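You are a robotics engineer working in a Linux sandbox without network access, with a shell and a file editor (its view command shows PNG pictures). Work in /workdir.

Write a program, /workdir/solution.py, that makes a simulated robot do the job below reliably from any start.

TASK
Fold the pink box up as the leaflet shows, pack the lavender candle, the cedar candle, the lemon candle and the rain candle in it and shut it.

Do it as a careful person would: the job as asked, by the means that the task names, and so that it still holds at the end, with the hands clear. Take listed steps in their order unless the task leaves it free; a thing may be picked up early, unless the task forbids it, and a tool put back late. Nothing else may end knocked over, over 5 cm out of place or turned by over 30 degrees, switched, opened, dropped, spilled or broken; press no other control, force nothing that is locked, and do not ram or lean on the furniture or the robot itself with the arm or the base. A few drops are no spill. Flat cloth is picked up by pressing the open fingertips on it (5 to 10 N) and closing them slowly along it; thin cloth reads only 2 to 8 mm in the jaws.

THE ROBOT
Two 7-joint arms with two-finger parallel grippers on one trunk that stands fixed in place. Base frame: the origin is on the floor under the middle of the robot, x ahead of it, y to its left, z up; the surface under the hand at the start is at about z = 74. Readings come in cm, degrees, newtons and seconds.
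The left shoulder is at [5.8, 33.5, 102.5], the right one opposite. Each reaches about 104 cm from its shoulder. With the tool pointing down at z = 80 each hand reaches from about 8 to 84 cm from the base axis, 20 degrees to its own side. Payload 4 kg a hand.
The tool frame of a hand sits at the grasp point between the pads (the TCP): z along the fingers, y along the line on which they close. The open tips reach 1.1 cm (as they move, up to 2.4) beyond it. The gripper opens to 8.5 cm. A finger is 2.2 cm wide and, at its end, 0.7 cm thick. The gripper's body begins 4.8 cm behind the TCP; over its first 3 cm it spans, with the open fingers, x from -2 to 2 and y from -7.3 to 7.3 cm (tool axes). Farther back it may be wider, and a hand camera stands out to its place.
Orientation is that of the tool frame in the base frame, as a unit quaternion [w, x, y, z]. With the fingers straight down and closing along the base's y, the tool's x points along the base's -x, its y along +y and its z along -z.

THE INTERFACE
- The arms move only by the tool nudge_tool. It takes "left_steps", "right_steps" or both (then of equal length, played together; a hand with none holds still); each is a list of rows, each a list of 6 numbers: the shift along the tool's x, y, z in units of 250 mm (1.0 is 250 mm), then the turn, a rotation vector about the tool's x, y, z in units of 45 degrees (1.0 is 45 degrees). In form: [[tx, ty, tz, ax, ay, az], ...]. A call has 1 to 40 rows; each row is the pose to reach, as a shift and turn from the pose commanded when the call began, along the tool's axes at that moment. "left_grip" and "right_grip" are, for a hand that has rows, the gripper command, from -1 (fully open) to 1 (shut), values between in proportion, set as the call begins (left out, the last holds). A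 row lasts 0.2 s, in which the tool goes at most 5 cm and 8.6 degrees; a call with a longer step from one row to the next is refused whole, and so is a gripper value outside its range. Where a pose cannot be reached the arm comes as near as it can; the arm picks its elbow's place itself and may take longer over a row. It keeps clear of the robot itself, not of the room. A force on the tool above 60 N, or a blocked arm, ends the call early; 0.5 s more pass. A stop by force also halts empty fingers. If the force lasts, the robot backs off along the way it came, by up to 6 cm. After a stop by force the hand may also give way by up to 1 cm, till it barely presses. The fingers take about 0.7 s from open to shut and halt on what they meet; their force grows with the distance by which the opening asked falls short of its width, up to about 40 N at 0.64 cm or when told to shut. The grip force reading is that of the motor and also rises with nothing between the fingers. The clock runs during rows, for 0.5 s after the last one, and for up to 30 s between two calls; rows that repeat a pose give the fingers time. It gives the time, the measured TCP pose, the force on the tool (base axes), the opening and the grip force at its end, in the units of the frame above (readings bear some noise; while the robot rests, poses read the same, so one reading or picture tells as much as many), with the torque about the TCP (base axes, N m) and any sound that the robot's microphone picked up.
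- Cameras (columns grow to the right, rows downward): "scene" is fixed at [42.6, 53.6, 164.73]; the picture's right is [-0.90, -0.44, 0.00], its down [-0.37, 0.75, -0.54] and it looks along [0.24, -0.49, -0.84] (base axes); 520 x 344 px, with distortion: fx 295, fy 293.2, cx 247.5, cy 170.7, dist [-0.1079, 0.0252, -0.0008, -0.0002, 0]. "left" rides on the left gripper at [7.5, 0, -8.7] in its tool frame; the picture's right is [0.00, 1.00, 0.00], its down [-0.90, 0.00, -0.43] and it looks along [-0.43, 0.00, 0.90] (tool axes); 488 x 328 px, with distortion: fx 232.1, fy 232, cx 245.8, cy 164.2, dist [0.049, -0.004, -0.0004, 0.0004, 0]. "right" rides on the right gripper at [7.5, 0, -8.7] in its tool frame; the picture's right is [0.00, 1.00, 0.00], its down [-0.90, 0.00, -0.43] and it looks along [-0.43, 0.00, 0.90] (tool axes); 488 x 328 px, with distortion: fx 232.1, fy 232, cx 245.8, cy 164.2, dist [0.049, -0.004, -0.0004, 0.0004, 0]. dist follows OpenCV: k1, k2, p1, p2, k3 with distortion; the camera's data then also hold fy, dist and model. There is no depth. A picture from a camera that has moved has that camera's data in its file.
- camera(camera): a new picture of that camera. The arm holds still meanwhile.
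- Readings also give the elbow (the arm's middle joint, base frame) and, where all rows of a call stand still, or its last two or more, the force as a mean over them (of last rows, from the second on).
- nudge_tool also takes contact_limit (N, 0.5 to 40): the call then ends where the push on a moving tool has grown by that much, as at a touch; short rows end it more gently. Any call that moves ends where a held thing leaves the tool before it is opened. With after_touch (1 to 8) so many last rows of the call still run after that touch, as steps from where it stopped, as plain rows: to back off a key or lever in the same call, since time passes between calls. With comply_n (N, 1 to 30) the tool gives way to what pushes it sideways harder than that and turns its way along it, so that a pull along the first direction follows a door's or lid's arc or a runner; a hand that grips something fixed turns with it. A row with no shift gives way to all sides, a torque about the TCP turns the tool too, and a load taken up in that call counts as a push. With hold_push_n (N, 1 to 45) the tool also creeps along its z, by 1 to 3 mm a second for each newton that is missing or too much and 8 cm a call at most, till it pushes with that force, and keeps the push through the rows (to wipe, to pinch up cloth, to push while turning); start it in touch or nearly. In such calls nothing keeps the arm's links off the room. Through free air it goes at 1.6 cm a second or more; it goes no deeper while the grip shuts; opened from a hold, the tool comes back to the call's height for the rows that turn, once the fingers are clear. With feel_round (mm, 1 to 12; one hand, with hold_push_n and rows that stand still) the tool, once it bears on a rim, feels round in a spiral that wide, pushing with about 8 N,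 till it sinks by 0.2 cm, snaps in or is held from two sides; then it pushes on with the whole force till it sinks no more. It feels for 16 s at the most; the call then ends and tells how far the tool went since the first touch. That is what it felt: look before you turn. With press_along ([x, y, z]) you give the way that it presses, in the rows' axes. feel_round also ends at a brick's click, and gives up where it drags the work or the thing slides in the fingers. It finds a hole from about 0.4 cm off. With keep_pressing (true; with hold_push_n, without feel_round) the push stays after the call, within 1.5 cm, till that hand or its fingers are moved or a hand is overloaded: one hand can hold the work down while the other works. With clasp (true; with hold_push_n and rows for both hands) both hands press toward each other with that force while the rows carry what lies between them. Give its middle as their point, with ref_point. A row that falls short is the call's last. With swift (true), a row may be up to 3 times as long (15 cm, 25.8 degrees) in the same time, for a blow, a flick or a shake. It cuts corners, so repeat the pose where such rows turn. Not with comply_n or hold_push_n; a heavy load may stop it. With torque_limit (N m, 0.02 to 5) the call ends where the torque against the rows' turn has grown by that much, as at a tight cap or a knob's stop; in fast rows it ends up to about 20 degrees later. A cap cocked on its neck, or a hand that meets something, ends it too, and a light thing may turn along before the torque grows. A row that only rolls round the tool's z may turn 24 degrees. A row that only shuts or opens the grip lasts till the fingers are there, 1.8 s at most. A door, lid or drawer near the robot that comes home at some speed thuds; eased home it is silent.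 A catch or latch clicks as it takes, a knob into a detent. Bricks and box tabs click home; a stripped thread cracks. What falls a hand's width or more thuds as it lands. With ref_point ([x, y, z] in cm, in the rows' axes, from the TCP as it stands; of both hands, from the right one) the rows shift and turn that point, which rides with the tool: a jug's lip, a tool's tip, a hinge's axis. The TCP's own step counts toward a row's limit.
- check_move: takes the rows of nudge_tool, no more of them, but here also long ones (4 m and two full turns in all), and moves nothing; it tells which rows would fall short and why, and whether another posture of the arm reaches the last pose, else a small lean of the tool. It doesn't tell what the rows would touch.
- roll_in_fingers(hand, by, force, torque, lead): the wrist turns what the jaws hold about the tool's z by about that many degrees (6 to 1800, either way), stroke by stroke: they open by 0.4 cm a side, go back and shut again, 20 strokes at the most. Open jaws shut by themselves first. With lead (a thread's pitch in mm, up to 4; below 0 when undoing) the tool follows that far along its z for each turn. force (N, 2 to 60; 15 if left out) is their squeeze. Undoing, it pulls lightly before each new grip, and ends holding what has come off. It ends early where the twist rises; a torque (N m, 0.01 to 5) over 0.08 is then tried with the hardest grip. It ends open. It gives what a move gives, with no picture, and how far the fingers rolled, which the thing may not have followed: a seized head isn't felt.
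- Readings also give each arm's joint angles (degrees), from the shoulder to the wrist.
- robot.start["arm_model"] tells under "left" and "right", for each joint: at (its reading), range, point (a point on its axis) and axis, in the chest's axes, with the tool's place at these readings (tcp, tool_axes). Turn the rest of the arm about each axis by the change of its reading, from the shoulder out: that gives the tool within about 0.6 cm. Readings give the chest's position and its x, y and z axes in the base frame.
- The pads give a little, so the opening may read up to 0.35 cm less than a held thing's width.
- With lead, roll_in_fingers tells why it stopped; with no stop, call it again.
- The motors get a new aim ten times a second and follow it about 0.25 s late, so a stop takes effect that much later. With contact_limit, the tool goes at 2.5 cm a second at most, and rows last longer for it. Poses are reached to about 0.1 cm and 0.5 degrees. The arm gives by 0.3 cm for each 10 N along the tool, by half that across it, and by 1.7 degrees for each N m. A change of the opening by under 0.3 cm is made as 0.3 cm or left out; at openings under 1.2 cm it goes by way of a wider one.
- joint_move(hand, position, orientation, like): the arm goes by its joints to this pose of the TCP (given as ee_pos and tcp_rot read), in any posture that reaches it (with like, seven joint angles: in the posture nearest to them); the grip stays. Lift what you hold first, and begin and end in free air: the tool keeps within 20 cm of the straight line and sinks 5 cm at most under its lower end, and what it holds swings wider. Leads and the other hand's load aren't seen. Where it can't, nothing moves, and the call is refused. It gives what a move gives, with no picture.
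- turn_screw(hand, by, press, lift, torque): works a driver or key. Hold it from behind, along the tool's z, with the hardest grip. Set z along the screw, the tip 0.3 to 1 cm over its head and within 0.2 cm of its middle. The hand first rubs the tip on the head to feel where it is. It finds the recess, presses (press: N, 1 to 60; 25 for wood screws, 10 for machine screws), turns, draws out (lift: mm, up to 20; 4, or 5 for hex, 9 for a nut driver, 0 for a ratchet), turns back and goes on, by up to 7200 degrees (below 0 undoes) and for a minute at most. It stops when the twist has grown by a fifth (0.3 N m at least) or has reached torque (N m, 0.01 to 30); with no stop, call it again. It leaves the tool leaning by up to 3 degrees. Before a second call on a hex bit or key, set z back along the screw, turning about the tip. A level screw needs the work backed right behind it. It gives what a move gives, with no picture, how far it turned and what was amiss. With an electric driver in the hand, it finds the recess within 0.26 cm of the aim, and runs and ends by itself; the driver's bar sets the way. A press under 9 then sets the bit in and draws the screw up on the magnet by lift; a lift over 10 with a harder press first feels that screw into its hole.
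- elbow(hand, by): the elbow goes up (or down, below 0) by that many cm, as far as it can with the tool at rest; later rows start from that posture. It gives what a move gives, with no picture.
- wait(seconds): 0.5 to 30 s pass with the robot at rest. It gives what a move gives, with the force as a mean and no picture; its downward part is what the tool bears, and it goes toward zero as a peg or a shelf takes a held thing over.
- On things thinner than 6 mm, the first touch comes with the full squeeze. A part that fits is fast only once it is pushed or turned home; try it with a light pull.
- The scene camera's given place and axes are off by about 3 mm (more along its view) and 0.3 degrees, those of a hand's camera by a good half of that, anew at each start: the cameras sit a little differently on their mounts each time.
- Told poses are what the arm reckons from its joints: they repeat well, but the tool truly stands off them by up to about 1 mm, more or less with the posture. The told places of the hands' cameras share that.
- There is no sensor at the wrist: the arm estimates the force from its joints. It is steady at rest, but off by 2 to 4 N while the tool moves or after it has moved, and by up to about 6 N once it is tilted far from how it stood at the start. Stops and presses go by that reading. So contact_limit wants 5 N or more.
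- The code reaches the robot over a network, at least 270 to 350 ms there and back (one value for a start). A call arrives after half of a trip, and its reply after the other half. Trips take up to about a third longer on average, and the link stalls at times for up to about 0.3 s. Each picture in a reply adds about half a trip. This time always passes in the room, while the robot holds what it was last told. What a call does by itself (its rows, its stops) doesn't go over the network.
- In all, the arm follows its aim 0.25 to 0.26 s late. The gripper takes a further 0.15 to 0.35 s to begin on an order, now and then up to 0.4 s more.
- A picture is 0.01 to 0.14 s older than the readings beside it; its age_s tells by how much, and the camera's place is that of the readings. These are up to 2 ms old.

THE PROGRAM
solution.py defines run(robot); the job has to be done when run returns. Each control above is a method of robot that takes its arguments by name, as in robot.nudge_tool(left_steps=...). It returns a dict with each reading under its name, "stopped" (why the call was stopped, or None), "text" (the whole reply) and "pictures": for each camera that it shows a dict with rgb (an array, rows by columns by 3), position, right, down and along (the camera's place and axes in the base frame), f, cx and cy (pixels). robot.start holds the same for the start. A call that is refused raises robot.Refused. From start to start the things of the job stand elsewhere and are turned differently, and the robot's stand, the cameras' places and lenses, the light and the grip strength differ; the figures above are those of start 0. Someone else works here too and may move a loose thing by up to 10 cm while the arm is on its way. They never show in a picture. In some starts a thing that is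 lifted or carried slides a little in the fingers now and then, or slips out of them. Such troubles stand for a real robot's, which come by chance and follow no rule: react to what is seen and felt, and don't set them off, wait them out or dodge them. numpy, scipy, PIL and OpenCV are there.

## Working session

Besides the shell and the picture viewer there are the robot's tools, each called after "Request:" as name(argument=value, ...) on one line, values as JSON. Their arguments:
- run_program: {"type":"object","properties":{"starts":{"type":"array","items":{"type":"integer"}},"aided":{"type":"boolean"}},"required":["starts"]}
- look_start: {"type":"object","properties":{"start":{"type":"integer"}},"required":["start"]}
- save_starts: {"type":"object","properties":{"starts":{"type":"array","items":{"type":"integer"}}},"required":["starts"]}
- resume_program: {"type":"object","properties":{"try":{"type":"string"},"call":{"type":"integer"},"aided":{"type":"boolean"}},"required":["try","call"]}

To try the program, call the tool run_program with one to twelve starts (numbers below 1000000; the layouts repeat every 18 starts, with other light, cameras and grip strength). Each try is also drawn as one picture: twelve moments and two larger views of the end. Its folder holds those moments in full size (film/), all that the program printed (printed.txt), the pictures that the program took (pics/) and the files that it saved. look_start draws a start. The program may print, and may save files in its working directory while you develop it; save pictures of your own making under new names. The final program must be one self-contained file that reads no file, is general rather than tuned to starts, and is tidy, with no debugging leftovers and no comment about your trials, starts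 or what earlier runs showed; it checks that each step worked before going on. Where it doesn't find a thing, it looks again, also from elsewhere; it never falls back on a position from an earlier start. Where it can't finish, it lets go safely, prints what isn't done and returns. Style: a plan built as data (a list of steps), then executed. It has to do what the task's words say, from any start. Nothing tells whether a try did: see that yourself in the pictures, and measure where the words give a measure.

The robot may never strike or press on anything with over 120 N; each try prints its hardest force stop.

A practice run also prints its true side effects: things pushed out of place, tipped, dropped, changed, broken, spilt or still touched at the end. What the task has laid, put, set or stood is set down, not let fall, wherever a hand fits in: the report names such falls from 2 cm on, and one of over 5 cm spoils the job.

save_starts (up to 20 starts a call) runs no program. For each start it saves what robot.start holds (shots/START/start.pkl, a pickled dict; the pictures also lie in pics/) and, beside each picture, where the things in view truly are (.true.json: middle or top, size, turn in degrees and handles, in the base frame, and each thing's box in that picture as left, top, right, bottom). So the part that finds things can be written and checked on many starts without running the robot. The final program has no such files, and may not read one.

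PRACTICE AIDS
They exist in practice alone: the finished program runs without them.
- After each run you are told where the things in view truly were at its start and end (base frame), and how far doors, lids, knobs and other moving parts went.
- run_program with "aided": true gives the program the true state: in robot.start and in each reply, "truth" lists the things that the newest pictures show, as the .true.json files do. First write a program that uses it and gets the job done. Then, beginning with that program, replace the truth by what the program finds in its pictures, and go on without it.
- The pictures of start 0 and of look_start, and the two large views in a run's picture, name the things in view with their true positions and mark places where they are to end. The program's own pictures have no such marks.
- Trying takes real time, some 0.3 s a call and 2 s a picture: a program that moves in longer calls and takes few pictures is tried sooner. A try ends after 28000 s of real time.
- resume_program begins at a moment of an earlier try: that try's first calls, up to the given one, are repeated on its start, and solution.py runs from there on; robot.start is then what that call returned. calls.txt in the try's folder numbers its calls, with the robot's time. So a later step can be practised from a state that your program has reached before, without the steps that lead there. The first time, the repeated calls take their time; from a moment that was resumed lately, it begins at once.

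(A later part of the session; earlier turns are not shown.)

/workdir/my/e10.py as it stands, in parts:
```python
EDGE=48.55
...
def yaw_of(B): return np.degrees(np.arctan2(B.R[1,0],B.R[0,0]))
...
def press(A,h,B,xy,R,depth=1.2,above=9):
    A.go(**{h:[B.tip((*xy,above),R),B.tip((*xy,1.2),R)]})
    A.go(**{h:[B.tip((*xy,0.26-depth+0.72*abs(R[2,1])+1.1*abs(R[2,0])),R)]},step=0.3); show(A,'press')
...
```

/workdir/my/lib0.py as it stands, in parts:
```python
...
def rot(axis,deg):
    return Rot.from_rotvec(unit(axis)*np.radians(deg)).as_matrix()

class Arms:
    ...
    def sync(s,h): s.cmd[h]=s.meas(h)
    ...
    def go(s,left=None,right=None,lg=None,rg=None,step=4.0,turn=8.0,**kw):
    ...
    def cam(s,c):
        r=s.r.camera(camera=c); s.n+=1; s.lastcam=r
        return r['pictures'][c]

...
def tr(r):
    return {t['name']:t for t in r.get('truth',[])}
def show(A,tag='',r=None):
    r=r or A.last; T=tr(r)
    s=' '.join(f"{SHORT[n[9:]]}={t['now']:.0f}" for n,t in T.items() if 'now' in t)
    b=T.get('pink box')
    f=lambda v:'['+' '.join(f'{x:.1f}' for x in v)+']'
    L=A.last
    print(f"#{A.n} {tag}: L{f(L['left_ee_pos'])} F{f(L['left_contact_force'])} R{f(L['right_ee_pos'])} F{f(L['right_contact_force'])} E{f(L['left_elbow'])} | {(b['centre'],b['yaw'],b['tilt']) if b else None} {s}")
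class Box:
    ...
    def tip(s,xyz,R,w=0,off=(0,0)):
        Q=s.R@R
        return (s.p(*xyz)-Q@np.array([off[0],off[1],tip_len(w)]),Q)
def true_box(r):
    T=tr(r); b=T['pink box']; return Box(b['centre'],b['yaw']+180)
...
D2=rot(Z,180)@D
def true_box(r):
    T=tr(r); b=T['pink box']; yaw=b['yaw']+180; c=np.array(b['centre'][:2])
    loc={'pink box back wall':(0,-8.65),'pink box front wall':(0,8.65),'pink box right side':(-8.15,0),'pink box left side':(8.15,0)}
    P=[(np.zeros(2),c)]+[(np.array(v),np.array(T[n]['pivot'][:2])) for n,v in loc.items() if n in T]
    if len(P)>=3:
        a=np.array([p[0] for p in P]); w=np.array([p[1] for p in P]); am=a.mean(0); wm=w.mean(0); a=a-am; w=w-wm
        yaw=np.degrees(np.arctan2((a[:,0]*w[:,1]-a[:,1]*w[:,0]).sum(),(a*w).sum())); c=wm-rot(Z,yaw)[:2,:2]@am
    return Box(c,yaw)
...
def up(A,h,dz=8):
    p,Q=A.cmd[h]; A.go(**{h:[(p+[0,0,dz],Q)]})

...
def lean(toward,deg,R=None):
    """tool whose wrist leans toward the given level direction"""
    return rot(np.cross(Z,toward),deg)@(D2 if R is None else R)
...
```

Request:
resume_program(try="021_start0", call=257, aided=true)

```text
start 0: the program ran to its end; ended at 598 s after 16 calls; force stops 0; side effects: sampler is still touched; sampler lid is still touched; sampler flap is still touched; picture: runs/027_start0/film.png
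truly, at the start (base frame, cm): pink box middle [66.9, 6.4, 74.1], turned -179.0 degrees; lavender candle middle [66.6, 41.9, 75.7], turned 0.0 degrees; pink box inside top [66.9, 6.3, 74.3], turned -179.0 degrees; cedar candle middle [58.1, 38.6, 75.7], turned -152.0 degrees; lemon candle middle [62.7, -34.8, 75.7], turned -153.0 degrees; rain candle middle [74.3, -32.1, 75.7], turned 71.0 degrees; pink box right lid wing middle [57.5, -15.9, 74.1], turned to 0.0 degrees (shut 90.0, open 0.0); pink box right front ear middle [56.1, 17.6, 74.1], turned to -0.0 degrees (shut 90.0, open 0.0); pink box right back ear middle [56.3, -4.8, 74.1], turned to 0.0 degrees (shut 90.0, open 0.0); pink box lid middle [67.2, -15.5, 74.1], turned to 0.0 degrees (shut 90.0, open 0.0); pink box lid flap middle [67.3, -25.7, 74.1], turned to 0.0 degrees (shut 90.0, open 0.0); pink box inner wall middle [66.7, 23.4, 74.1], turned to -0.0 degrees (shut 90.0, open 0.0); pink box back wall middle [67.0, -4.8, 74.1], turned to -0.0 degrees (shut 90.0, open 0.0); pink box wall top middle [66.8, 20.6, 74.1], turned to -0.0 degrees (shut 90.0, open 0.0); pink box front wall middle [66.8, 17.7, 74.1], turned to -0.0 degrees (shut 90.0, open 0.0); pink box right side middle [56.2, 6.3, 74.1], turned to -0.0 degrees (shut 90.0, open 0.0)
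truly, at the end (base frame, cm): pink box middle [53.8, 6.9, 74.1], turned 180.0 degrees; lavender candle middle [66.6, 41.9, 75.7], turned 0.0 degrees; cedar candle middle [58.1, 38.6, 75.7], turned -152.0 degrees; lemon candle middle [62.7, -34.8, 75.7], turned -153.0 degrees; rain candle middle [74.3, -32.1, 75.7], turned 71.0 degrees; pink box lid flap middle [53.6, -21.4, 84.0], turned to 71.5 degrees (shut 90.0, open 0.0); pink box front wall middle [53.9, 15.6, 76.7], turned to 89.5 degrees (shut 90.0, open 0.0); pink box wall top middle [53.9, 15.2, 79.2], turned to 94.4 degrees (shut 90.0, open 0.0); pink box left side middle [62.0, 6.8, 76.7], turned to 89.7 degrees (shut 90.0, open 0.0); pink box right lid wing middle [45.7, -13.6, 80.5], turned to 82.1 degrees (shut 90.0, open 0.0); pink box lid middle [53.7, -14.2, 78.6], turned to 12.8 degrees (shut 90.0, open 0.0); pink box right back ear middle [48.4, -1.4, 76.7], turned to 89.4 degrees (shut 90.0, open 0.0); pink box back wall middle [53.7, -4.3, 74.7], turned to 11.7 degrees (shut 90.0, open 0.0); pink box left lid wing middle [61.5, -13.7, 80.5], turned to 86.2 degrees (shut 90.0, open 0.0); leaflet middle [95.1, -6.4, 87.3], turned -90.0 degrees
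truly, parts that move: pink box right lid wing turns from 90 (shut) to 0 (open) degrees: 0 at the start, 0 to 82.1 on the way, 82.1 at the end; pink box right front ear turns from 90 (shut) to 0 (open) degrees: -0 at the start, -0 to -0 on the way, -0 at the end; pink box right back ear turns from 90 (shut) to 0 (open) degrees: 0 at the start, 0 to 170.8 on the way, 89.4 at the end; pink box lid turns from 90 (shut) to 0 (open) degrees: 0 at the start, 0 to 12.8 on the way, 12.8 at the end; pink box lid flap turns from 90 (shut) to 0 (open) degrees: 0 at the start, 0 to 104.5 on the way, 71.5 at the end; pink box inner wall turns from 90 (shut) to 0 (open) degrees: -0 at the start, -0 to 84.8 on the way, 84.8 at the end; pink box back wall turns from 90 (shut) to 0 (open) degrees: -0 at the start, -0 to 11.7 on the way, 11.7 at the end; pink box wall top turns from 90 (shut) to 0 (open) degrees: -0 at the start, -0 to 94.4 on the way, 94.4 at the end
#2 below: L[51.2 -10.9 76.5] F[-4.1 3.6 14.4] R[46.9 -28.4 73.3] F[0.7 0.6 -1.0] E[44.3 29.0 119.5] | ([53.5, 7.0, 74.2], 179.0, 0) LID=0 FLAP=0 nW=82 BW=-0 nBE=78 fW=86 fBE=81 nS=90 fS=90 IW=85 WT=94 FW=90
#3 100: L[51.2 -10.9 76.5] F[-3.6 3.6 14.2] R[47.0 -24.2 79.0] F[-0.9 -3.2 -0.8] E[44.3 29.0 119.5] | ([53.5, 7.0, 74.2], 179.0, 0) LID=0 FLAP=104 nW=82 BW=-0 nBE=78 fW=86 fBE=81 nS=90 fS=90 IW=85 WT=94 FW=90
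#4 released: L[51.2 -10.9 76.5] F[-3.5 3.4 14.0] R[46.8 -30.6 85.6] F[-1.0 -0.2 0.5] E[44.3 29.0 119.5] | ([53.5, 7.0, 74.2], 179.0, 0) LID=0 nW=82 BW=-0 nBE=78 fW=86 fBE=81 FLAP=53 nS=90 fS=90 IW=85 WT=94 FW=90
off left 1.02 0.4 [5.6, 60.1, -60.0, 80.3, 41.8, 47.1, -64.4]
== end of s_flap call 5
off left 1.02 0.3 [-10.2, 62.2, -55.1, 92.8, 49.4, 44.8, -57.6]
#7 press: L[53.5 7.8 76.6] F[-10.1 10.5 39.0] R[46.8 -30.6 85.6] F[-1.3 -0.1 0.9] E[42.2 40.4 122.6] | ([53.5, 7.0, 74.1], 179.0, 0) IW=85 FW=90 WT=94 nS=90 fS=90 fBE=81 nBE=78 BW=0 FLAP=53 nW=82 LID=-0 fW=86
#9 top: L[53.5 7.8 76.6] F[-9.7 10.2 38.8] R[59.6 2.1 79.4] F[-0.6 -0.6 0.2] E[42.3 40.3 122.6] | ([53.6, 7.0, 74.1], 179.0, 0) fBE=169 fS=90 IW=85 FW=90 WT=94 nS=90 BW=0 nBE=78 fW=86 LID=-0 nW=82 FLAP=53
#10 released: L[53.5 7.7 76.6] F[-9.1 9.8 38.6] R[58.5 -4.8 86.4] F[-1.2 0.2 -1.0] E[42.3 40.3 122.5] | ([53.6, 7.0, 74.1], 179.0, 0) IW=85 FW=90 WT=94 nS=90 fS=90 fBE=90 nBE=78 BW=0 fW=86 LID=-0 nW=82 FLAP=53
#12 top: L[53.6 7.7 76.6] F[-8.5 9.2 38.3] R[47.4 2.2 79.4] F[0.2 0.1 0.5] E[42.3 40.3 122.5] | ([53.7, 6.9, 74.1], 179.0, 0) nBE=171 nS=90 IW=85 FW=90 WT=94 fS=90 BW=0 fBE=90 nW=82 LID=-0 fW=86 FLAP=53
#13 released: L[53.6 7.7 76.6] F[-8.1 8.9 38.2] R[48.3 -4.7 86.3] F[-0.3 1.7 -2.1] E[42.3 40.3 122.5] | ([53.7, 6.9, 74.1], 179.0, 0) IW=85 FW=90 WT=94 nS=90 fS=90 nBE=89 fBE=90 BW=0 nW=82 LID=-0 fW=86 FLAP=53
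== end of s_be call 13
#14 below: L[53.6 7.7 76.6] F[-7.6 8.5 37.6] R[46.8 -23.5 72.5] F[0.3 -6.1 1.6] E[42.3 40.3 122.5] | ([53.7, 6.9, 74.1], 179.0, 0) IW=85 FLAP=94 FW=90 WT=94 nS=90 fS=90 nW=82 nBE=89 fBE=90 LID=-0 BW=0 fW=86
#15 10: L[53.6 7.7 76.6] F[-7.5 8.5 37.7] R[46.8 -23.1 76.9] F[-2.1 -2.6 -0.5] E[42.3 40.3 122.5] | ([53.7, 6.9, 74.1], 179.0, 0) IW=85 FLAP=79 FW=90 WT=94 nS=90 fS=90 nW=82 nBE=89 fBE=90 LID=7 BW=6 fW=86
#16 20: L[53.7 7.6 76.6] F[-6.7 7.3 36.3] R[48.8 -22.2 80.5] F[-2.8 -3.0 0.1] E[42.3 40.3 122.5] | ([53.8, 6.9, 74.1], 180.0, 0) FLAP=72 IW=85 FW=90 WT=94 nS=90 fS=90 nW=82 LID=13 nBE=89 fBE=90 BW=12 fW=86
== end of s_bw call 16
```

```bash
cd /workdir; cat > my/e17.py <<'E'
def RD(a=40,b=12): return lean(-Y,b,lean(-X,a,D))
def s_bw(A):
    up(A,'left',4); A.sync('left')
    B=true_box(A.last)
    press(A,'left',B,(0,-2),lean(Y,12),above=3)
    B=true_box(A.last)
    p=B.p(-12,-22,18); R0=lean(-Y,10,lean(-X,20))
    A.go(right=[(p,R0)])
    A.go(right=[(p,lean(-Y,10,lean(-X,20,rot(Z,a)@D2))) for a in (90,180)])
    R=RD()
    def F(a,gap=0,x=-6.9):
        t=np.radians(a); d=-Y*np.cos(t)+Z*np.sin(t); n=Y*np.sin(t)+Z*np.cos(t)
        c=np.array([x,-8.65,0.13])+4.0*d-(0.13+gap+np.interp(a,[0,45,90],[1.7,1.7,1.0]))*n
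        return B.tip(c,R)
    A.go(right=[B.tip((-12,-12.6,10),R),F(0,0.5,-11)])
    A.go(right=[F(0,0.5)],step=1); show(A,'below')
    path=[F(a) for a in range(0,101,10)]
    for i,j in ((0,2),(2,4),(4,7),(7,9),(9,10)):
        A.go(right=path[i:j],step=0.8); show(A,f'{j*10-10}')
    A.go(right=path[9:2:-1]+[F(25,0.5),F(25,0.5,-12)],step=1.5); show(A,'released')
    A.go(right=[B.tip((-14,-14,12),R),(p+[0,-5,8],lean(-Y,10,lean(-X,10,D)))])
    A.go(right=[(p+[0,-5,8],lean(-Y,10,rot(Z,a)@D)) for a in (-90,-180)])
    up(A,'left',12); show(A,'free'); A.cam('scene')
def s_back(A):
    B=true_box(A.last); G=Box([EDGE+14,B.o[1]],0)
    P=lambda B,x,z: B.tip((x,-2,z),D2,8.5)
    A.go(left=[P(B,-11.5,12)],lg=8.5)
    A.go(left=[P(B,-11.5,2.5),P(B,-9.4,2.5)],step=2)
    A.go(left=[P(G,-9.4,2.5)],step=1); show(A,'pushed')
    A.go(left=[P(G,-11.5,2.5),P(G,-11.5,15)]); show(A,'up')
T0={'lavender':(66.6,41.9),'cedar':(58.1,38.6),'lemon':(62.7,-34.8),'rain':(74.3,-32.1)}
def s_pack(A):
    B=true_box(A.last)
    for n,h,sx,sy in (('lavender','left',1,1),('cedar','left',-1,1),('rain','right',1,-1),('lemon','right',-1,-1)):
        c=T0[n]; s=1 if h=='left' else -1
        Rg=rot(Z,45*sx*sy)@D2
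        hi=74+(14 if h=='left' else 24)
        A.go(**{h:[([c[0],c[1],hi],Rg),([c[0],c[1],82],Rg)],h[0]+'g':8.5})
        A.go(**{h:[([c[0],c[1],76.6],Rg)]},step=1.5)
        A.go(**{h[0]+'g':4.6})
        Q=B.R@Rg
        A.go(**{h:[([c[0],c[1],hi],Rg),(B.p(3.1*sx,3.1*sy,hi-74),Q),(B.p(3.1*sx,3.1*sy,8),Q)]})
        A.go(**{h:[(B.p(3.1*sx,3.1*sy,2.95),Q)]},step=1)
        A.go(**{h[0]+'g':6.0})
        A.go(**{h:[(B.p(3.1*sx,3.1*sy,hi-74),Q)]},step=3)
        if sx<0: A.go(**{h:[([58,s*30,hi],D2)],h[0]+'g':0})
    A.cam('scene'); show(A,'packed',A.lastcam)
def corner(B,y,z,t):
    return B.tip((0,y,z),lean(Y,t),0,(0,0.72))
def s_shut1(A):
    B=Box([62.55,7.0],0); B=true_box(A.last) if 'pink box' in tr(A.last) else B
    RL=lean(Y,45)
    L=lambda z,dy=0: B.tip((0,8.5+dy,z),RL,0,(0,-0.72))
    A.go(left=[L(10),L(6.5)]); A.go(left=[L(4.7)],step=0.3); show(A,'hold'); print(A.last['left_joint angles'])
    B=true_box(A.last); print(B.o,yaw_of(B))
    def P(beta,t,back=0,s=1.2):
        b=np.radians(beta); d=-Y*np.cos(b)+Z*np.sin(b); n=Y*np.sin(b)+Z*np.cos(b)
        c=np.array([0,-8.65,0.13])+(5.15-s)*d-0.13*n-back*Y
        return B.tip(c,lean(-Y,t),8.5,(0,4.25))
    A.go(right=[B.tip((0,-38,20),lean(-Y,40),8.5),B.tip((0,-36,10),lean(-Y,70),8.5),P(45,70,22)],rg=8.5); show(A,'behind'); print(A.last['right_joint angles'])
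    A.go(right=[P(45,70,0)],step=1.5); show(A,f'in')
    A.go(right=[P(70,70),P(88,62),P(89,50),P(89,42)],step=0.7,turn=3); show(A,f't 42')
    A.go(left=[L(6.5,0.5),B.tip((0,12.5,7),lean(Y,25))],step=1); show(A,'left off')
    A.go(right=[P(89,27)],step=0.7,turn=3); show(A,f't 27'); A.cam('left'); A.cam('right')
STAGES=[s_bw,s_back,s_pack,s_shut1]
E
cat my/lib0.py my/e10.py my/e17.py > solution.py
```

```text
(no output)
```

Request:
resume_program(try="027_start0", call=270, aided=true)

```text
start 0: the program ran to its end; ended at 737 s after 61 calls; force stops 0; side effects: sampler lid is still touched; picture: runs/028_start0/film.png
truly, at the start (base frame, cm): pink box middle [66.9, 6.4, 74.1], turned -179.0 degrees; lavender candle middle [66.6, 41.9, 75.7], turned 0.0 degrees; pink box inside top [66.9, 6.3, 74.3], turned -179.0 degrees; cedar candle middle [58.1, 38.6, 75.7], turned -152.0 degrees; lemon candle middle [62.7, -34.8, 75.7], turned -153.0 degrees; rain candle middle [74.3, -32.1, 75.7], turned 71.0 degrees; pink box right lid wing middle [57.5, -15.9, 74.1], turned to 0.0 degrees (shut 90.0, open 0.0); pink box right front ear middle [56.1, 17.6, 74.1], turned to -0.0 degrees (shut 90.0, open 0.0); pink box right back ear middle [56.3, -4.8, 74.1], turned to 0.0 degrees (shut 90.0, open 0.0); pink box lid middle [67.2, -15.5, 74.1], turned to 0.0 degrees (shut 90.0, open 0.0); pink box lid flap middle [67.3, -25.7, 74.1], turned to 0.0 degrees (shut 90.0, open 0.0); pink box inner wall middle [66.7, 23.4, 74.1], turned to -0.0 degrees (shut 90.0, open 0.0); pink box back wall middle [67.0, -4.8, 74.1], turned to -0.0 degrees (shut 90.0, open 0.0); pink box wall top middle [66.8, 20.6, 74.1], turned to -0.0 degrees (shut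 90.0, open 0.0); pink box front wall middle [66.8, 17.7, 74.1], turned to -0.0 degrees (shut 90.0, open 0.0); pink box right side middle [56.2, 6.3, 74.1], turned to -0.0 degrees (shut 90.0, open 0.0)
truly, at the end (base frame, cm): pink box middle [63.0, 14.5, 74.1], turned 179.0 degrees; lavender candle middle [66.1, 16.9, 76.0], turned -2.0 degrees; pink box inside top [63.0, 14.4, 74.3], turned 179.0 degrees; cedar candle middle [59.9, 17.0, 76.0], turned -152.0 degrees; lemon candle middle [59.7, 10.9, 76.0], turned -158.0 degrees; rain candle middle [66.1, 10.7, 76.0], turned 71.0 degrees; pink box wall top middle [63.1, 22.9, 79.2], turned to 93.8 degrees (shut 90.0, open 0.0); pink box back wall middle [62.9, 5.9, 76.7], turned to 90.5 degrees (shut 90.0, open 0.0); pink box inner wall middle [63.1, 22.5, 76.7], turned to 85.4 degrees (shut 90.0, open 0.0); pink box front wall middle [63.1, 23.2, 76.7], turned to 89.5 degrees (shut 90.0, open 0.0); pink box right back ear middle [57.6, 6.3, 76.7], turned to 90.0 degrees (shut 90.0, open 0.0); pink box lid middle [62.9, 6.7, 87.4], turned to 5.4 degrees (shut 90.0, open 0.0); pink box left back ear middle [68.2, 6.1, 76.7], turned to 90.0 degrees (shut 90.0, open 0.0); pink box left front ear middle [68.3, 22.8, 76.7], turned to 89.6 degrees (shut 90.0, open 0.0); pink box right side middle [54.8, 14.6, 76.7], turned to 89.8 degrees (shut 90.0, open 0.0); pink box left side middle [71.1, 14.4, 76.7], turned to 89.8 degrees (shut 90.0, open 0.0)
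truly, parts that move: pink box right lid wing turns from 90 (shut) to 0 (open) degrees: 0 at the start, 0 to 82.1 on the way, 81.9 at the end; pink box right front ear turns from 90 (shut) to 0 (open) degrees: -0 at the start, -0 to -0 on the way, -0 at the end; pink box right back ear turns from 90 (shut) to 0 (open) degrees: 0 at the start, 0 to 170.8 on the way, 90 at the end; pink box lid turns from 90 (shut) to 0 (open) degrees: 0 at the start, -2 to 8 on the way, 5.4 at the end; pink box lid flap turns from 90 (shut) to 0 (open) degrees: 0 at the start, 0 to 104.5 on the way, 52.6 at the end; pink box inner wall turns from 90 (shut) to 0 (open) degrees: -0 at the start, -0 to 85.4 on the way, 85.4 at the end; pink box back wall turns from 90 (shut) to 0 (open) degrees: -0 at the start, -0 to 90.5 on the way, 90.5 at the end; pink box wall top turns from 90 (shut) to 0 (open) degrees: -0 at the start, -0 to 94.4 on the way, 93.8 at the end
0, 74.1], -178.0, 0) WT=94 nS=90 nBE=89 fS=90 fBE=90 IW=85 FW=90 BW=32 FLAP=53 nW=82 LID=-1 fW=86
== end of s_bw call 17
#20 pushed: L[53.2 5.1 77.5] F[-1.7 0.8 -0.6] R[41.4 -19.8 100.0] F[-1.4 0.4 -1.2] E[42.1 30.0 123.8] | ([62.6, 6.7, 74.1], 180.0, 0) nS=90 nBE=89 BW=28 IW=85 WT=94 FW=90 fBE=90 fS=90 nW=82 LID=-2 FLAP=53
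#21 up: L[51.1 5.0 90.1] F[-0.4 1.1 -2.1] R[41.4 -19.8 100.0] F[-1.5 0.6 -0.9] E[37.5 31.7 130.4] | ([62.6, 6.7, 74.1], 180.0, 0) nS=90 nBE=89 WT=94 nW=82 IW=85 FW=90 BW=28 fBE=90 fS=90 LID=-2 FLAP=53
== end of s_back call 21
   >> 40 ['right hand out of reach, approached as far as the arm can: row 15 (row 15: joint 4 at its end (1 is at the sho']
off right 16.56 0.3 [27.5, 69.3, -38.1, 1.1, 37.6, 109.9, -74.0]
   >> 43 ['right hand out of reach, approached as far as the arm can: row 8 (row 8: joint 4 at its end (1 is at the shoul']
off right 2.6 0.6 [31.3, 71.2, -31.3, 1.1, 31.3, 107.3, -77.6]
#52 packed: L[58.1 29.9 88.0] F[0.1 0.8 -0.9] R[58.0 -30.0 97.9] F[0.4 1.7 -0.1] E[34.5 47.4 129.9] | ([62.6, 6.7, 74.1], 180.0, 0) FLAP=53 IW=85 nW=82 LID=-2 nS=90 fW=86 fS=90 nBE=89 BW=28 fBE=90
== end of s_pack call 52
#54 hold: L[62.8 16.4 81.3] F[-3.8 4.3 7.1] R[58.0 -30.0 97.9] F[0.6 2.2 -0.7] E[39.3 57.4 110.8] | ([62.6, 6.7, 74.1], 180.0, 0) IW=85 fS=90 nS=90 FLAP=53 fBE=90 nBE=89 BW=28 nW=82 LID=-2 fW=86
[-34.9, 79.4, -71.6, 77.0, 30.7, 53.1, -17.0]
[62.646164    6.71239643 74.        ] -0.5607525303987024
#55 behind: L[62.8 16.4 81.3] F[-3.8 4.2 7.9] R[62.3 -26.3 81.1] F[-1.3 -3.0 1.3] E[39.3 57.4 110.8] | ([62.6, 6.7, 74.1], 180.0, 0) IW=85 FLAP=53 LID=-2 fS=90 nS=90 nW=82 fW=86 fBE=90 nBE=89 BW=28
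[-45.4, 87.4, -59.7, 65.8, -4.2, 67.3, 20.8]
#56 in: L[62.8 16.4 80.8] F[-2.2 2.8 -2.9] R[62.5 -4.4 81.1] F[-1.4 -2.2 0.2] E[39.3 57.4 110.6] | ([63.0, 9.9, 74.1], 180.0, 0) IW=85 LID=3 BW=74 nBE=89 fBE=90 nW=82 nS=90 fS=90 fW=86 FLAP=53
#57 t 42: L[62.8 16.4 80.8] F[-2.4 2.9 -2.8] R[62.6 0.2 81.7] F[-0.4 -2.8 0.7] E[39.3 57.4 110.6] | ([63.0, 12.6, 74.1], 179.0, 0) IW=85 BW=90 LID=8 nBE=90 fBE=90 nS=90 fS=90 nW=82 fW=86 FLAP=53
#58 left off: L[62.9 20.2 83.2] F[-1.5 2.0 -1.2] R[62.6 0.2 81.7] F[-0.6 -2.7 0.1] E[39.2 51.6 120.5] | ([63.0, 12.6, 74.1], 179.0, 0) BW=90 IW=85 LID=7 nBE=90 fBE=90 nW=82 fW=86 nS=90 fS=90 FLAP=53
#59 t 27: L[62.9 20.2 83.1] F[-1.5 2.3 -1.2] R[62.6 1.1 81.0] F[-0.9 -1.1 0.4] E[39.2 51.6 120.5] | ([63.0, 14.5, 74.1], 179.0, 0) BW=90 IW=85 nBE=90 LID=5 fBE=90 nS=90 fS=90 nW=82 fW=86 FLAP=53
== end of s_shut1 call 61
```

```bash
cd /workdir; cut -c1-215 runs/028_start0/printed.txt | sed 's/E\[[^]]*\]//' | head -9; tail -1 runs/028_start0/calls.txt
```

```text
off left 1.9 0.4 [-10.5, 60.2, -56.2, 92.1, 46.9, 47.2, -56.5]
off left 1.05 0.1 [-4.4, 61.8, -53.1, 89.0, 48.6, 48.0, -59.9]
#3 press: L[53.6 5.5 76.6] F[-6.2 5.8 18.1] R[48.3 -4.7 86.3] F[-0.7 2.0 -1.2]  | ([53.6, 7.0, 74.1], 179.0, 0) fS=90 nS=90 fBE=90 nBE=89 IW=85 BW=0 FW=90 WT=94 nW=82 LID=-0 fW=86 FLAP=53
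#7 below: L[53.9 5.4 76.6] F[-2.1 3.1 17.6] R[44.7 -6.0 73.5] F[-7.3 0.2 -3.1]  | ([53.8, 6.9, 74.1], -180.0, 0) nBE=89 fS=90 nS=90 fBE=90 BW=1 IW=85 nW=82 FW=90 WT=94 LID=-1 fW=86 FLAP=53
#8 10: L[54.0 5.3 76.6] F[-0.9 2.3 16.8] R[44.9 -6.2 74.6] F[-3.6 2.6 -7.7]  | ([53.9, 6.8, 74.1], -179.0, 0) nBE=89 fS=90 nS=90 fBE=90 BW=15 IW=85 nW=82 FW=90 WT=94 LID=-1 fW=86 FLAP=53
#9 30: L[54.1 5.3 76.7] F[1.2 0.5 15.3] R[44.8 -6.3 76.1] F[-5.1 1.6 -7.7]  | ([54.0, 6.8, 74.1], -179.0, 0) nBE=89 fS=90 nS=90 fBE=90 BW=32 IW=85 nW=82 FW=90 WT=94 LID=-1 fW=86 FLAP=53
#10 60: L[54.2 5.3 76.7] F[2.7 0.6 14.9] R[44.8 -5.4 78.4] F[-6.8 -1.4 -4.9]  | ([54.1, 6.8, 74.1], -178.0, 0) nBE=89 nS=90 fS=90 BW=63 fBE=90 nW=82 IW=85 FW=90 WT=94 LID=-0 fW=86 FLAP=53
#11 80: L[54.2 5.3 76.7] F[2.7 0.5 15.0] R[45.0 -4.0 79.7] F[-3.1 -2.9 -2.2]  | ([54.1, 6.8, 74.1], -178.0, 0) nBE=89 BW=86 nS=90 fS=90 fBE=90 nW=82 IW=85 FW=90 WT=94 LID=1 fW=86 FLAP=53
#12 90: L[54.1 5.4 76.7] F[2.4 2.0 15.0] R[45.0 -3.4 79.9] F[-5.5 -6.9 -1.0]  | ([54.1, 7.0, 74.1], -178.0, 0) nBE=90 BW=90 nS=90 fS=90 fBE=90 nW=82 IW=85 FW=90 WT=94 LID=1 fW=86 FLAP=53
331 736.6 s camera
```

```bash
cd /workdir; ls; ls my runs; cat my/lib0.py
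```

```text
my
pics
runs
shots
solution.py
start0
my:
e1.py
e10.py
e11.py
e12.py
e13.py
e14.py
e15.py
e16.py
e17.py
e2.py
e3.py
e4.py
e5.py
e6.py
e7.py
e8.py
e9.py
kin.py
l003.png
l006.png
l008.png
l011.png
l013.png
last.sh
lib0.py
pics.py
proj.py
sc0.png
sc1.png
sc2.png
tr.py
truth.py
z.png
z2.png

runs:
002_start0
003_start0
004_start0
005_start0
006_start0
007_start0
008_start0
009_start0
010_start0
011_start0
012_start0
013_start0
014_start0
015_start0
016_start0
017_start0
018_start0
019_start0
020_start0
021_start0
022_start0
023_start0
024_start0
025_start0
026_start0
027_start0
028_start0
import numpy as np, cv2, pickle, json
from scipy.spatial.transform import Rotation as Rot, Slerp

def quat_R(q):
    return Rot.from_quat([q[1], q[2], q[3], q[0]]).as_matrix()
def R_quat(R):
    x,y,z,w = Rot.from_matrix(R).as_quat(); return [float(w),float(x),float(y),float(z)]
def unit(v):
    v=np.asarray(v,float); return v/np.linalg.norm(v)
def frame(z, y):
    z=unit(z); y=np.asarray(y,float); y=unit(y-z*(y@z)); return np.column_stack([np.cross(y,z),y,z])
def rot(axis,deg):
    return Rot.from_rotvec(unit(axis)*np.radians(deg)).as_matrix()

class Arms:
    def __init__(s, robot):
        s.r=robot; s.last=robot.start; s.cmd={}; s.n=0
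        for h in ('left','right'): s.sync(h)
    def meas(s,h):
        return np.array(s.last[h+'_ee_pos'],float), quat_R(s.last[h+'_tcp_rot'])
    def sync(s,h): s.cmd[h]=s.meas(h)
    def path(s,h,ways,step=4.0,turn=8.0):
        out=[]; p,R=s.cmd[h]
        for q,Q in ways:
            q=np.asarray(q,float); rv=Rot.from_matrix(R.T@Q).as_rotvec()
            n=max(1,int(np.ceil(max(np.linalg.norm(q-p)/step,np.degrees(np.linalg.norm(rv))/turn))))
            for i in range(1,n+1): out.append((p+(q-p)*i/n, R@Rot.from_rotvec(rv*i/n).as_matrix()))
            p,R=q,Q
        return out
    def rows(s,h,poses):
        p,R=s.cmd[h]
        return [[float(v) for v in np.r_[R.T@(q-p)/25, np.degrees(Rot.from_matrix(R.T@Q).as_rotvec())/45]] for q,Q in poses]
    def go(s,left=None,right=None,lg=None,rg=None,step=4.0,turn=8.0,**kw):
        P={}
        for h,w,g in (('left',left,lg),('right',right,rg)):
            if w is not None: P[h]=s.path(h,w,step,turn)
            elif g is not None: P[h]=[s.cmd[h]]*4
        n=max(len(v) for v in P.values())
        for h in P: P[h]=P[h]+[P[h][-1]]*(n-len(P[h]))
        for i in range(0,n,40):
            a={h+'_steps':s.rows(h,P[h][i:i+40]) for h in P}
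            for h,g in (('left',lg),('right',rg)):
                if g is not None: a[h+'_grip']=float(np.clip(1-2*g/8.5,-1,1))
            s.last=s.r.nudge_tool(**a,**kw); s.n+=1
            ex=[l for l in s.last['text'].split('\n') if not l.startswith(('t:','left_','right_','chest','left joints','right joints','hardest','stops so far'))]
            if ex and 'contact_limit' not in kw: print('   >>',s.n,[e[:110] for e in ex])
            for h in P: s.cmd[h]=P[h][i:i+40][-1]
            if s.last['stopped'] and 'held thing' in s.last['stopped'] and not kw.get('_again'):
                print('held-thing stop; going on')
                for h in P: s.sync(h)
                return s.go(**{h:[P[h][-1]] for h in P},step=step,turn=turn,**kw)
            if s.last['stopped']:
                print('STOPPED',s.last['stopped'][:75]) if 'contact_limit' not in kw else None
                for h in P: s.sync(h)
                break
        for h in P:
            p,R=s.meas(h); e=np.linalg.norm(p-s.cmd[h][0]); a=np.degrees(Rot.from_matrix(R.T@s.cmd[h][1]).magnitude())
            if e>1.0 or a>2: print('off',h,round(e,2),round(a,1),s.last[h+'_joint angles'])
            if e>1.5 or a>4: s.sync(h)
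        return s.last
    def cam(s,c):
        r=s.r.camera(camera=c); s.n+=1; s.lastcam=r
        return r['pictures'][c]

def tip_len(w):
    return 1.1+np.sqrt(5.75**2-(3.7-(8.54-w)/2)**2)-4.4
SHORT={'right side':'nS','left side':'fS','right front ear':'nFE','left front ear':'fFE','right back ear':'nBE','left back ear':'fBE','front wall':'FW','wall top':'WT','inner wall':'IW','back wall':'BW','lid':'LID','lid flap':'FLAP','right lid wing':'nW','left lid wing':'fW'}
def tr(r):
    return {t['name']:t for t in r.get('truth',[])}
def show(A,tag='',r=None):
    r=r or A.last; T=tr(r)
    s=' '.join(f"{SHORT[n[9:]]}={t['now']:.0f}" for n,t in T.items() if 'now' in t)
    b=T.get('pink box')
    f=lambda v:'['+' '.join(f'{x:.1f}' for x in v)+']'
    L=A.last
    print(f"#{A.n} {tag}: L{f(L['left_ee_pos'])} F{f(L['left_contact_force'])} R{f(L['right_ee_pos'])} F{f(L['right_contact_force'])} E{f(L['left_elbow'])} | {(b['centre'],b['yaw'],b['tilt']) if b else None} {s}")
class Box:
    def __init__(s,c,yaw,z=74.0):
        s.o=np.array([c[0],c[1],z]); s.R=rot([0,0,1],yaw)
    def p(s,x,y,z): return s.o+s.R@np.array([x,y,z],float)
    def tip(s,xyz,R,w=0,off=(0,0)):
        Q=s.R@R
        return (s.p(*xyz)-Q@np.array([off[0],off[1],tip_len(w)]),Q)
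def true_box(r):
    T=tr(r); b=T['pink box']; return Box(b['centre'],b['yaw']+180)
D=frame([0,0,-1],[0,1,0])
X,Y,Z=np.eye(3)
D2=rot(Z,180)@D
def true_box(r):
    T=tr(r); b=T['pink box']; yaw=b['yaw']+180; c=np.array(b['centre'][:2])
    loc={'pink box back wall':(0,-8.65),'pink box front wall':(0,8.65),'pink box right side':(-8.15,0),'pink box left side':(8.15,0)}
    P=[(np.zeros(2),c)]+[(np.array(v),np.array(T[n]['pivot'][:2])) for n,v in loc.items() if n in T]
    if len(P)>=3:
        a=np.array([p[0] for p in P]); w=np.array([p[1] for p in P]); am=a.mean(0); wm=w.mean(0); a=a-am; w=w-wm
        yaw=np.degrees(np.arctan2((a[:,0]*w[:,1]-a[:,1]*w[:,0]).sum(),(a*w).sum())); c=wm-rot(Z,yaw)[:2,:2]@am
    return Box(c,yaw)
def flip(A):
    p=A.cmd['right'][0]; q=A.cmd['left'][0]
    A.go(right=[(p,rot(Z,a)@D) for a in (-90,-180)],left=[(q,rot(Z,a)@D) for a in (90,180)],lg=0,rg=0)
def hold(A,h,B,xy,R,depth=0.8,w=0,above=7):
    A.go(**{h:[B.tip((*xy,above),R,w),B.tip((*xy,1.2),R,w)]})
    A.go(**{h:[B.tip((*xy,-0.5),R,w)]},step=0.2,contact_limit=8)
    p,Q=A.cmd[h]
    A.go(**{h:[(p-[0,0,depth],Q)]},step=0.3); show(A,'hold')
def up(A,h,dz=8):
    p,Q=A.cmd[h]; A.go(**{h:[(p+[0,0,dz],Q)]})

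def wait(A,t):
    A.last=A.r.wait(seconds=t); A.n+=1
def lean(toward,deg,R=None):
    """tool whose wrist leans toward the given level direction"""
    return rot(np.cross(Z,toward),deg)@(D2 if R is None else R)
def fold_pose(B,h,d0,L,a,R,s=1.2,w=0,zmin=None):
    d0=np.asarray(d0,float); t=np.radians(a); d=d0*np.cos(t)+Z*np.sin(t); n=-d0*np.sin(t)+Z*np.cos(t)
    ax=np.cross(d0,Z); tz=R[:,2]-ax*(R[:,2]@ax); tz=unit(tz)
    edge_first=tz@n<0
    c=np.asarray(h,float)+L*d-0.13*n+s*(tz if edge_first else -d)
    f=unit(np.cross(ax,tz)); f=f if f@(n-d)>0 else -f
    m=f if edge_first else n
    rr=0.3; k=R.T@m
    off=np.abs(k[0])*(1.1-rr)+np.abs(k[1])*(0.72-rr)
    lead=np.abs((R.T@f)[0])*(1.1-rr)+np.abs((R.T@f)[1])*(0.72-rr)
    tip=c-f*lead-m*rr+tz*rr
    if zmin is not None: tip[2]=max(tip[2],zmin)
    return B.tip(tip,R,w)
```

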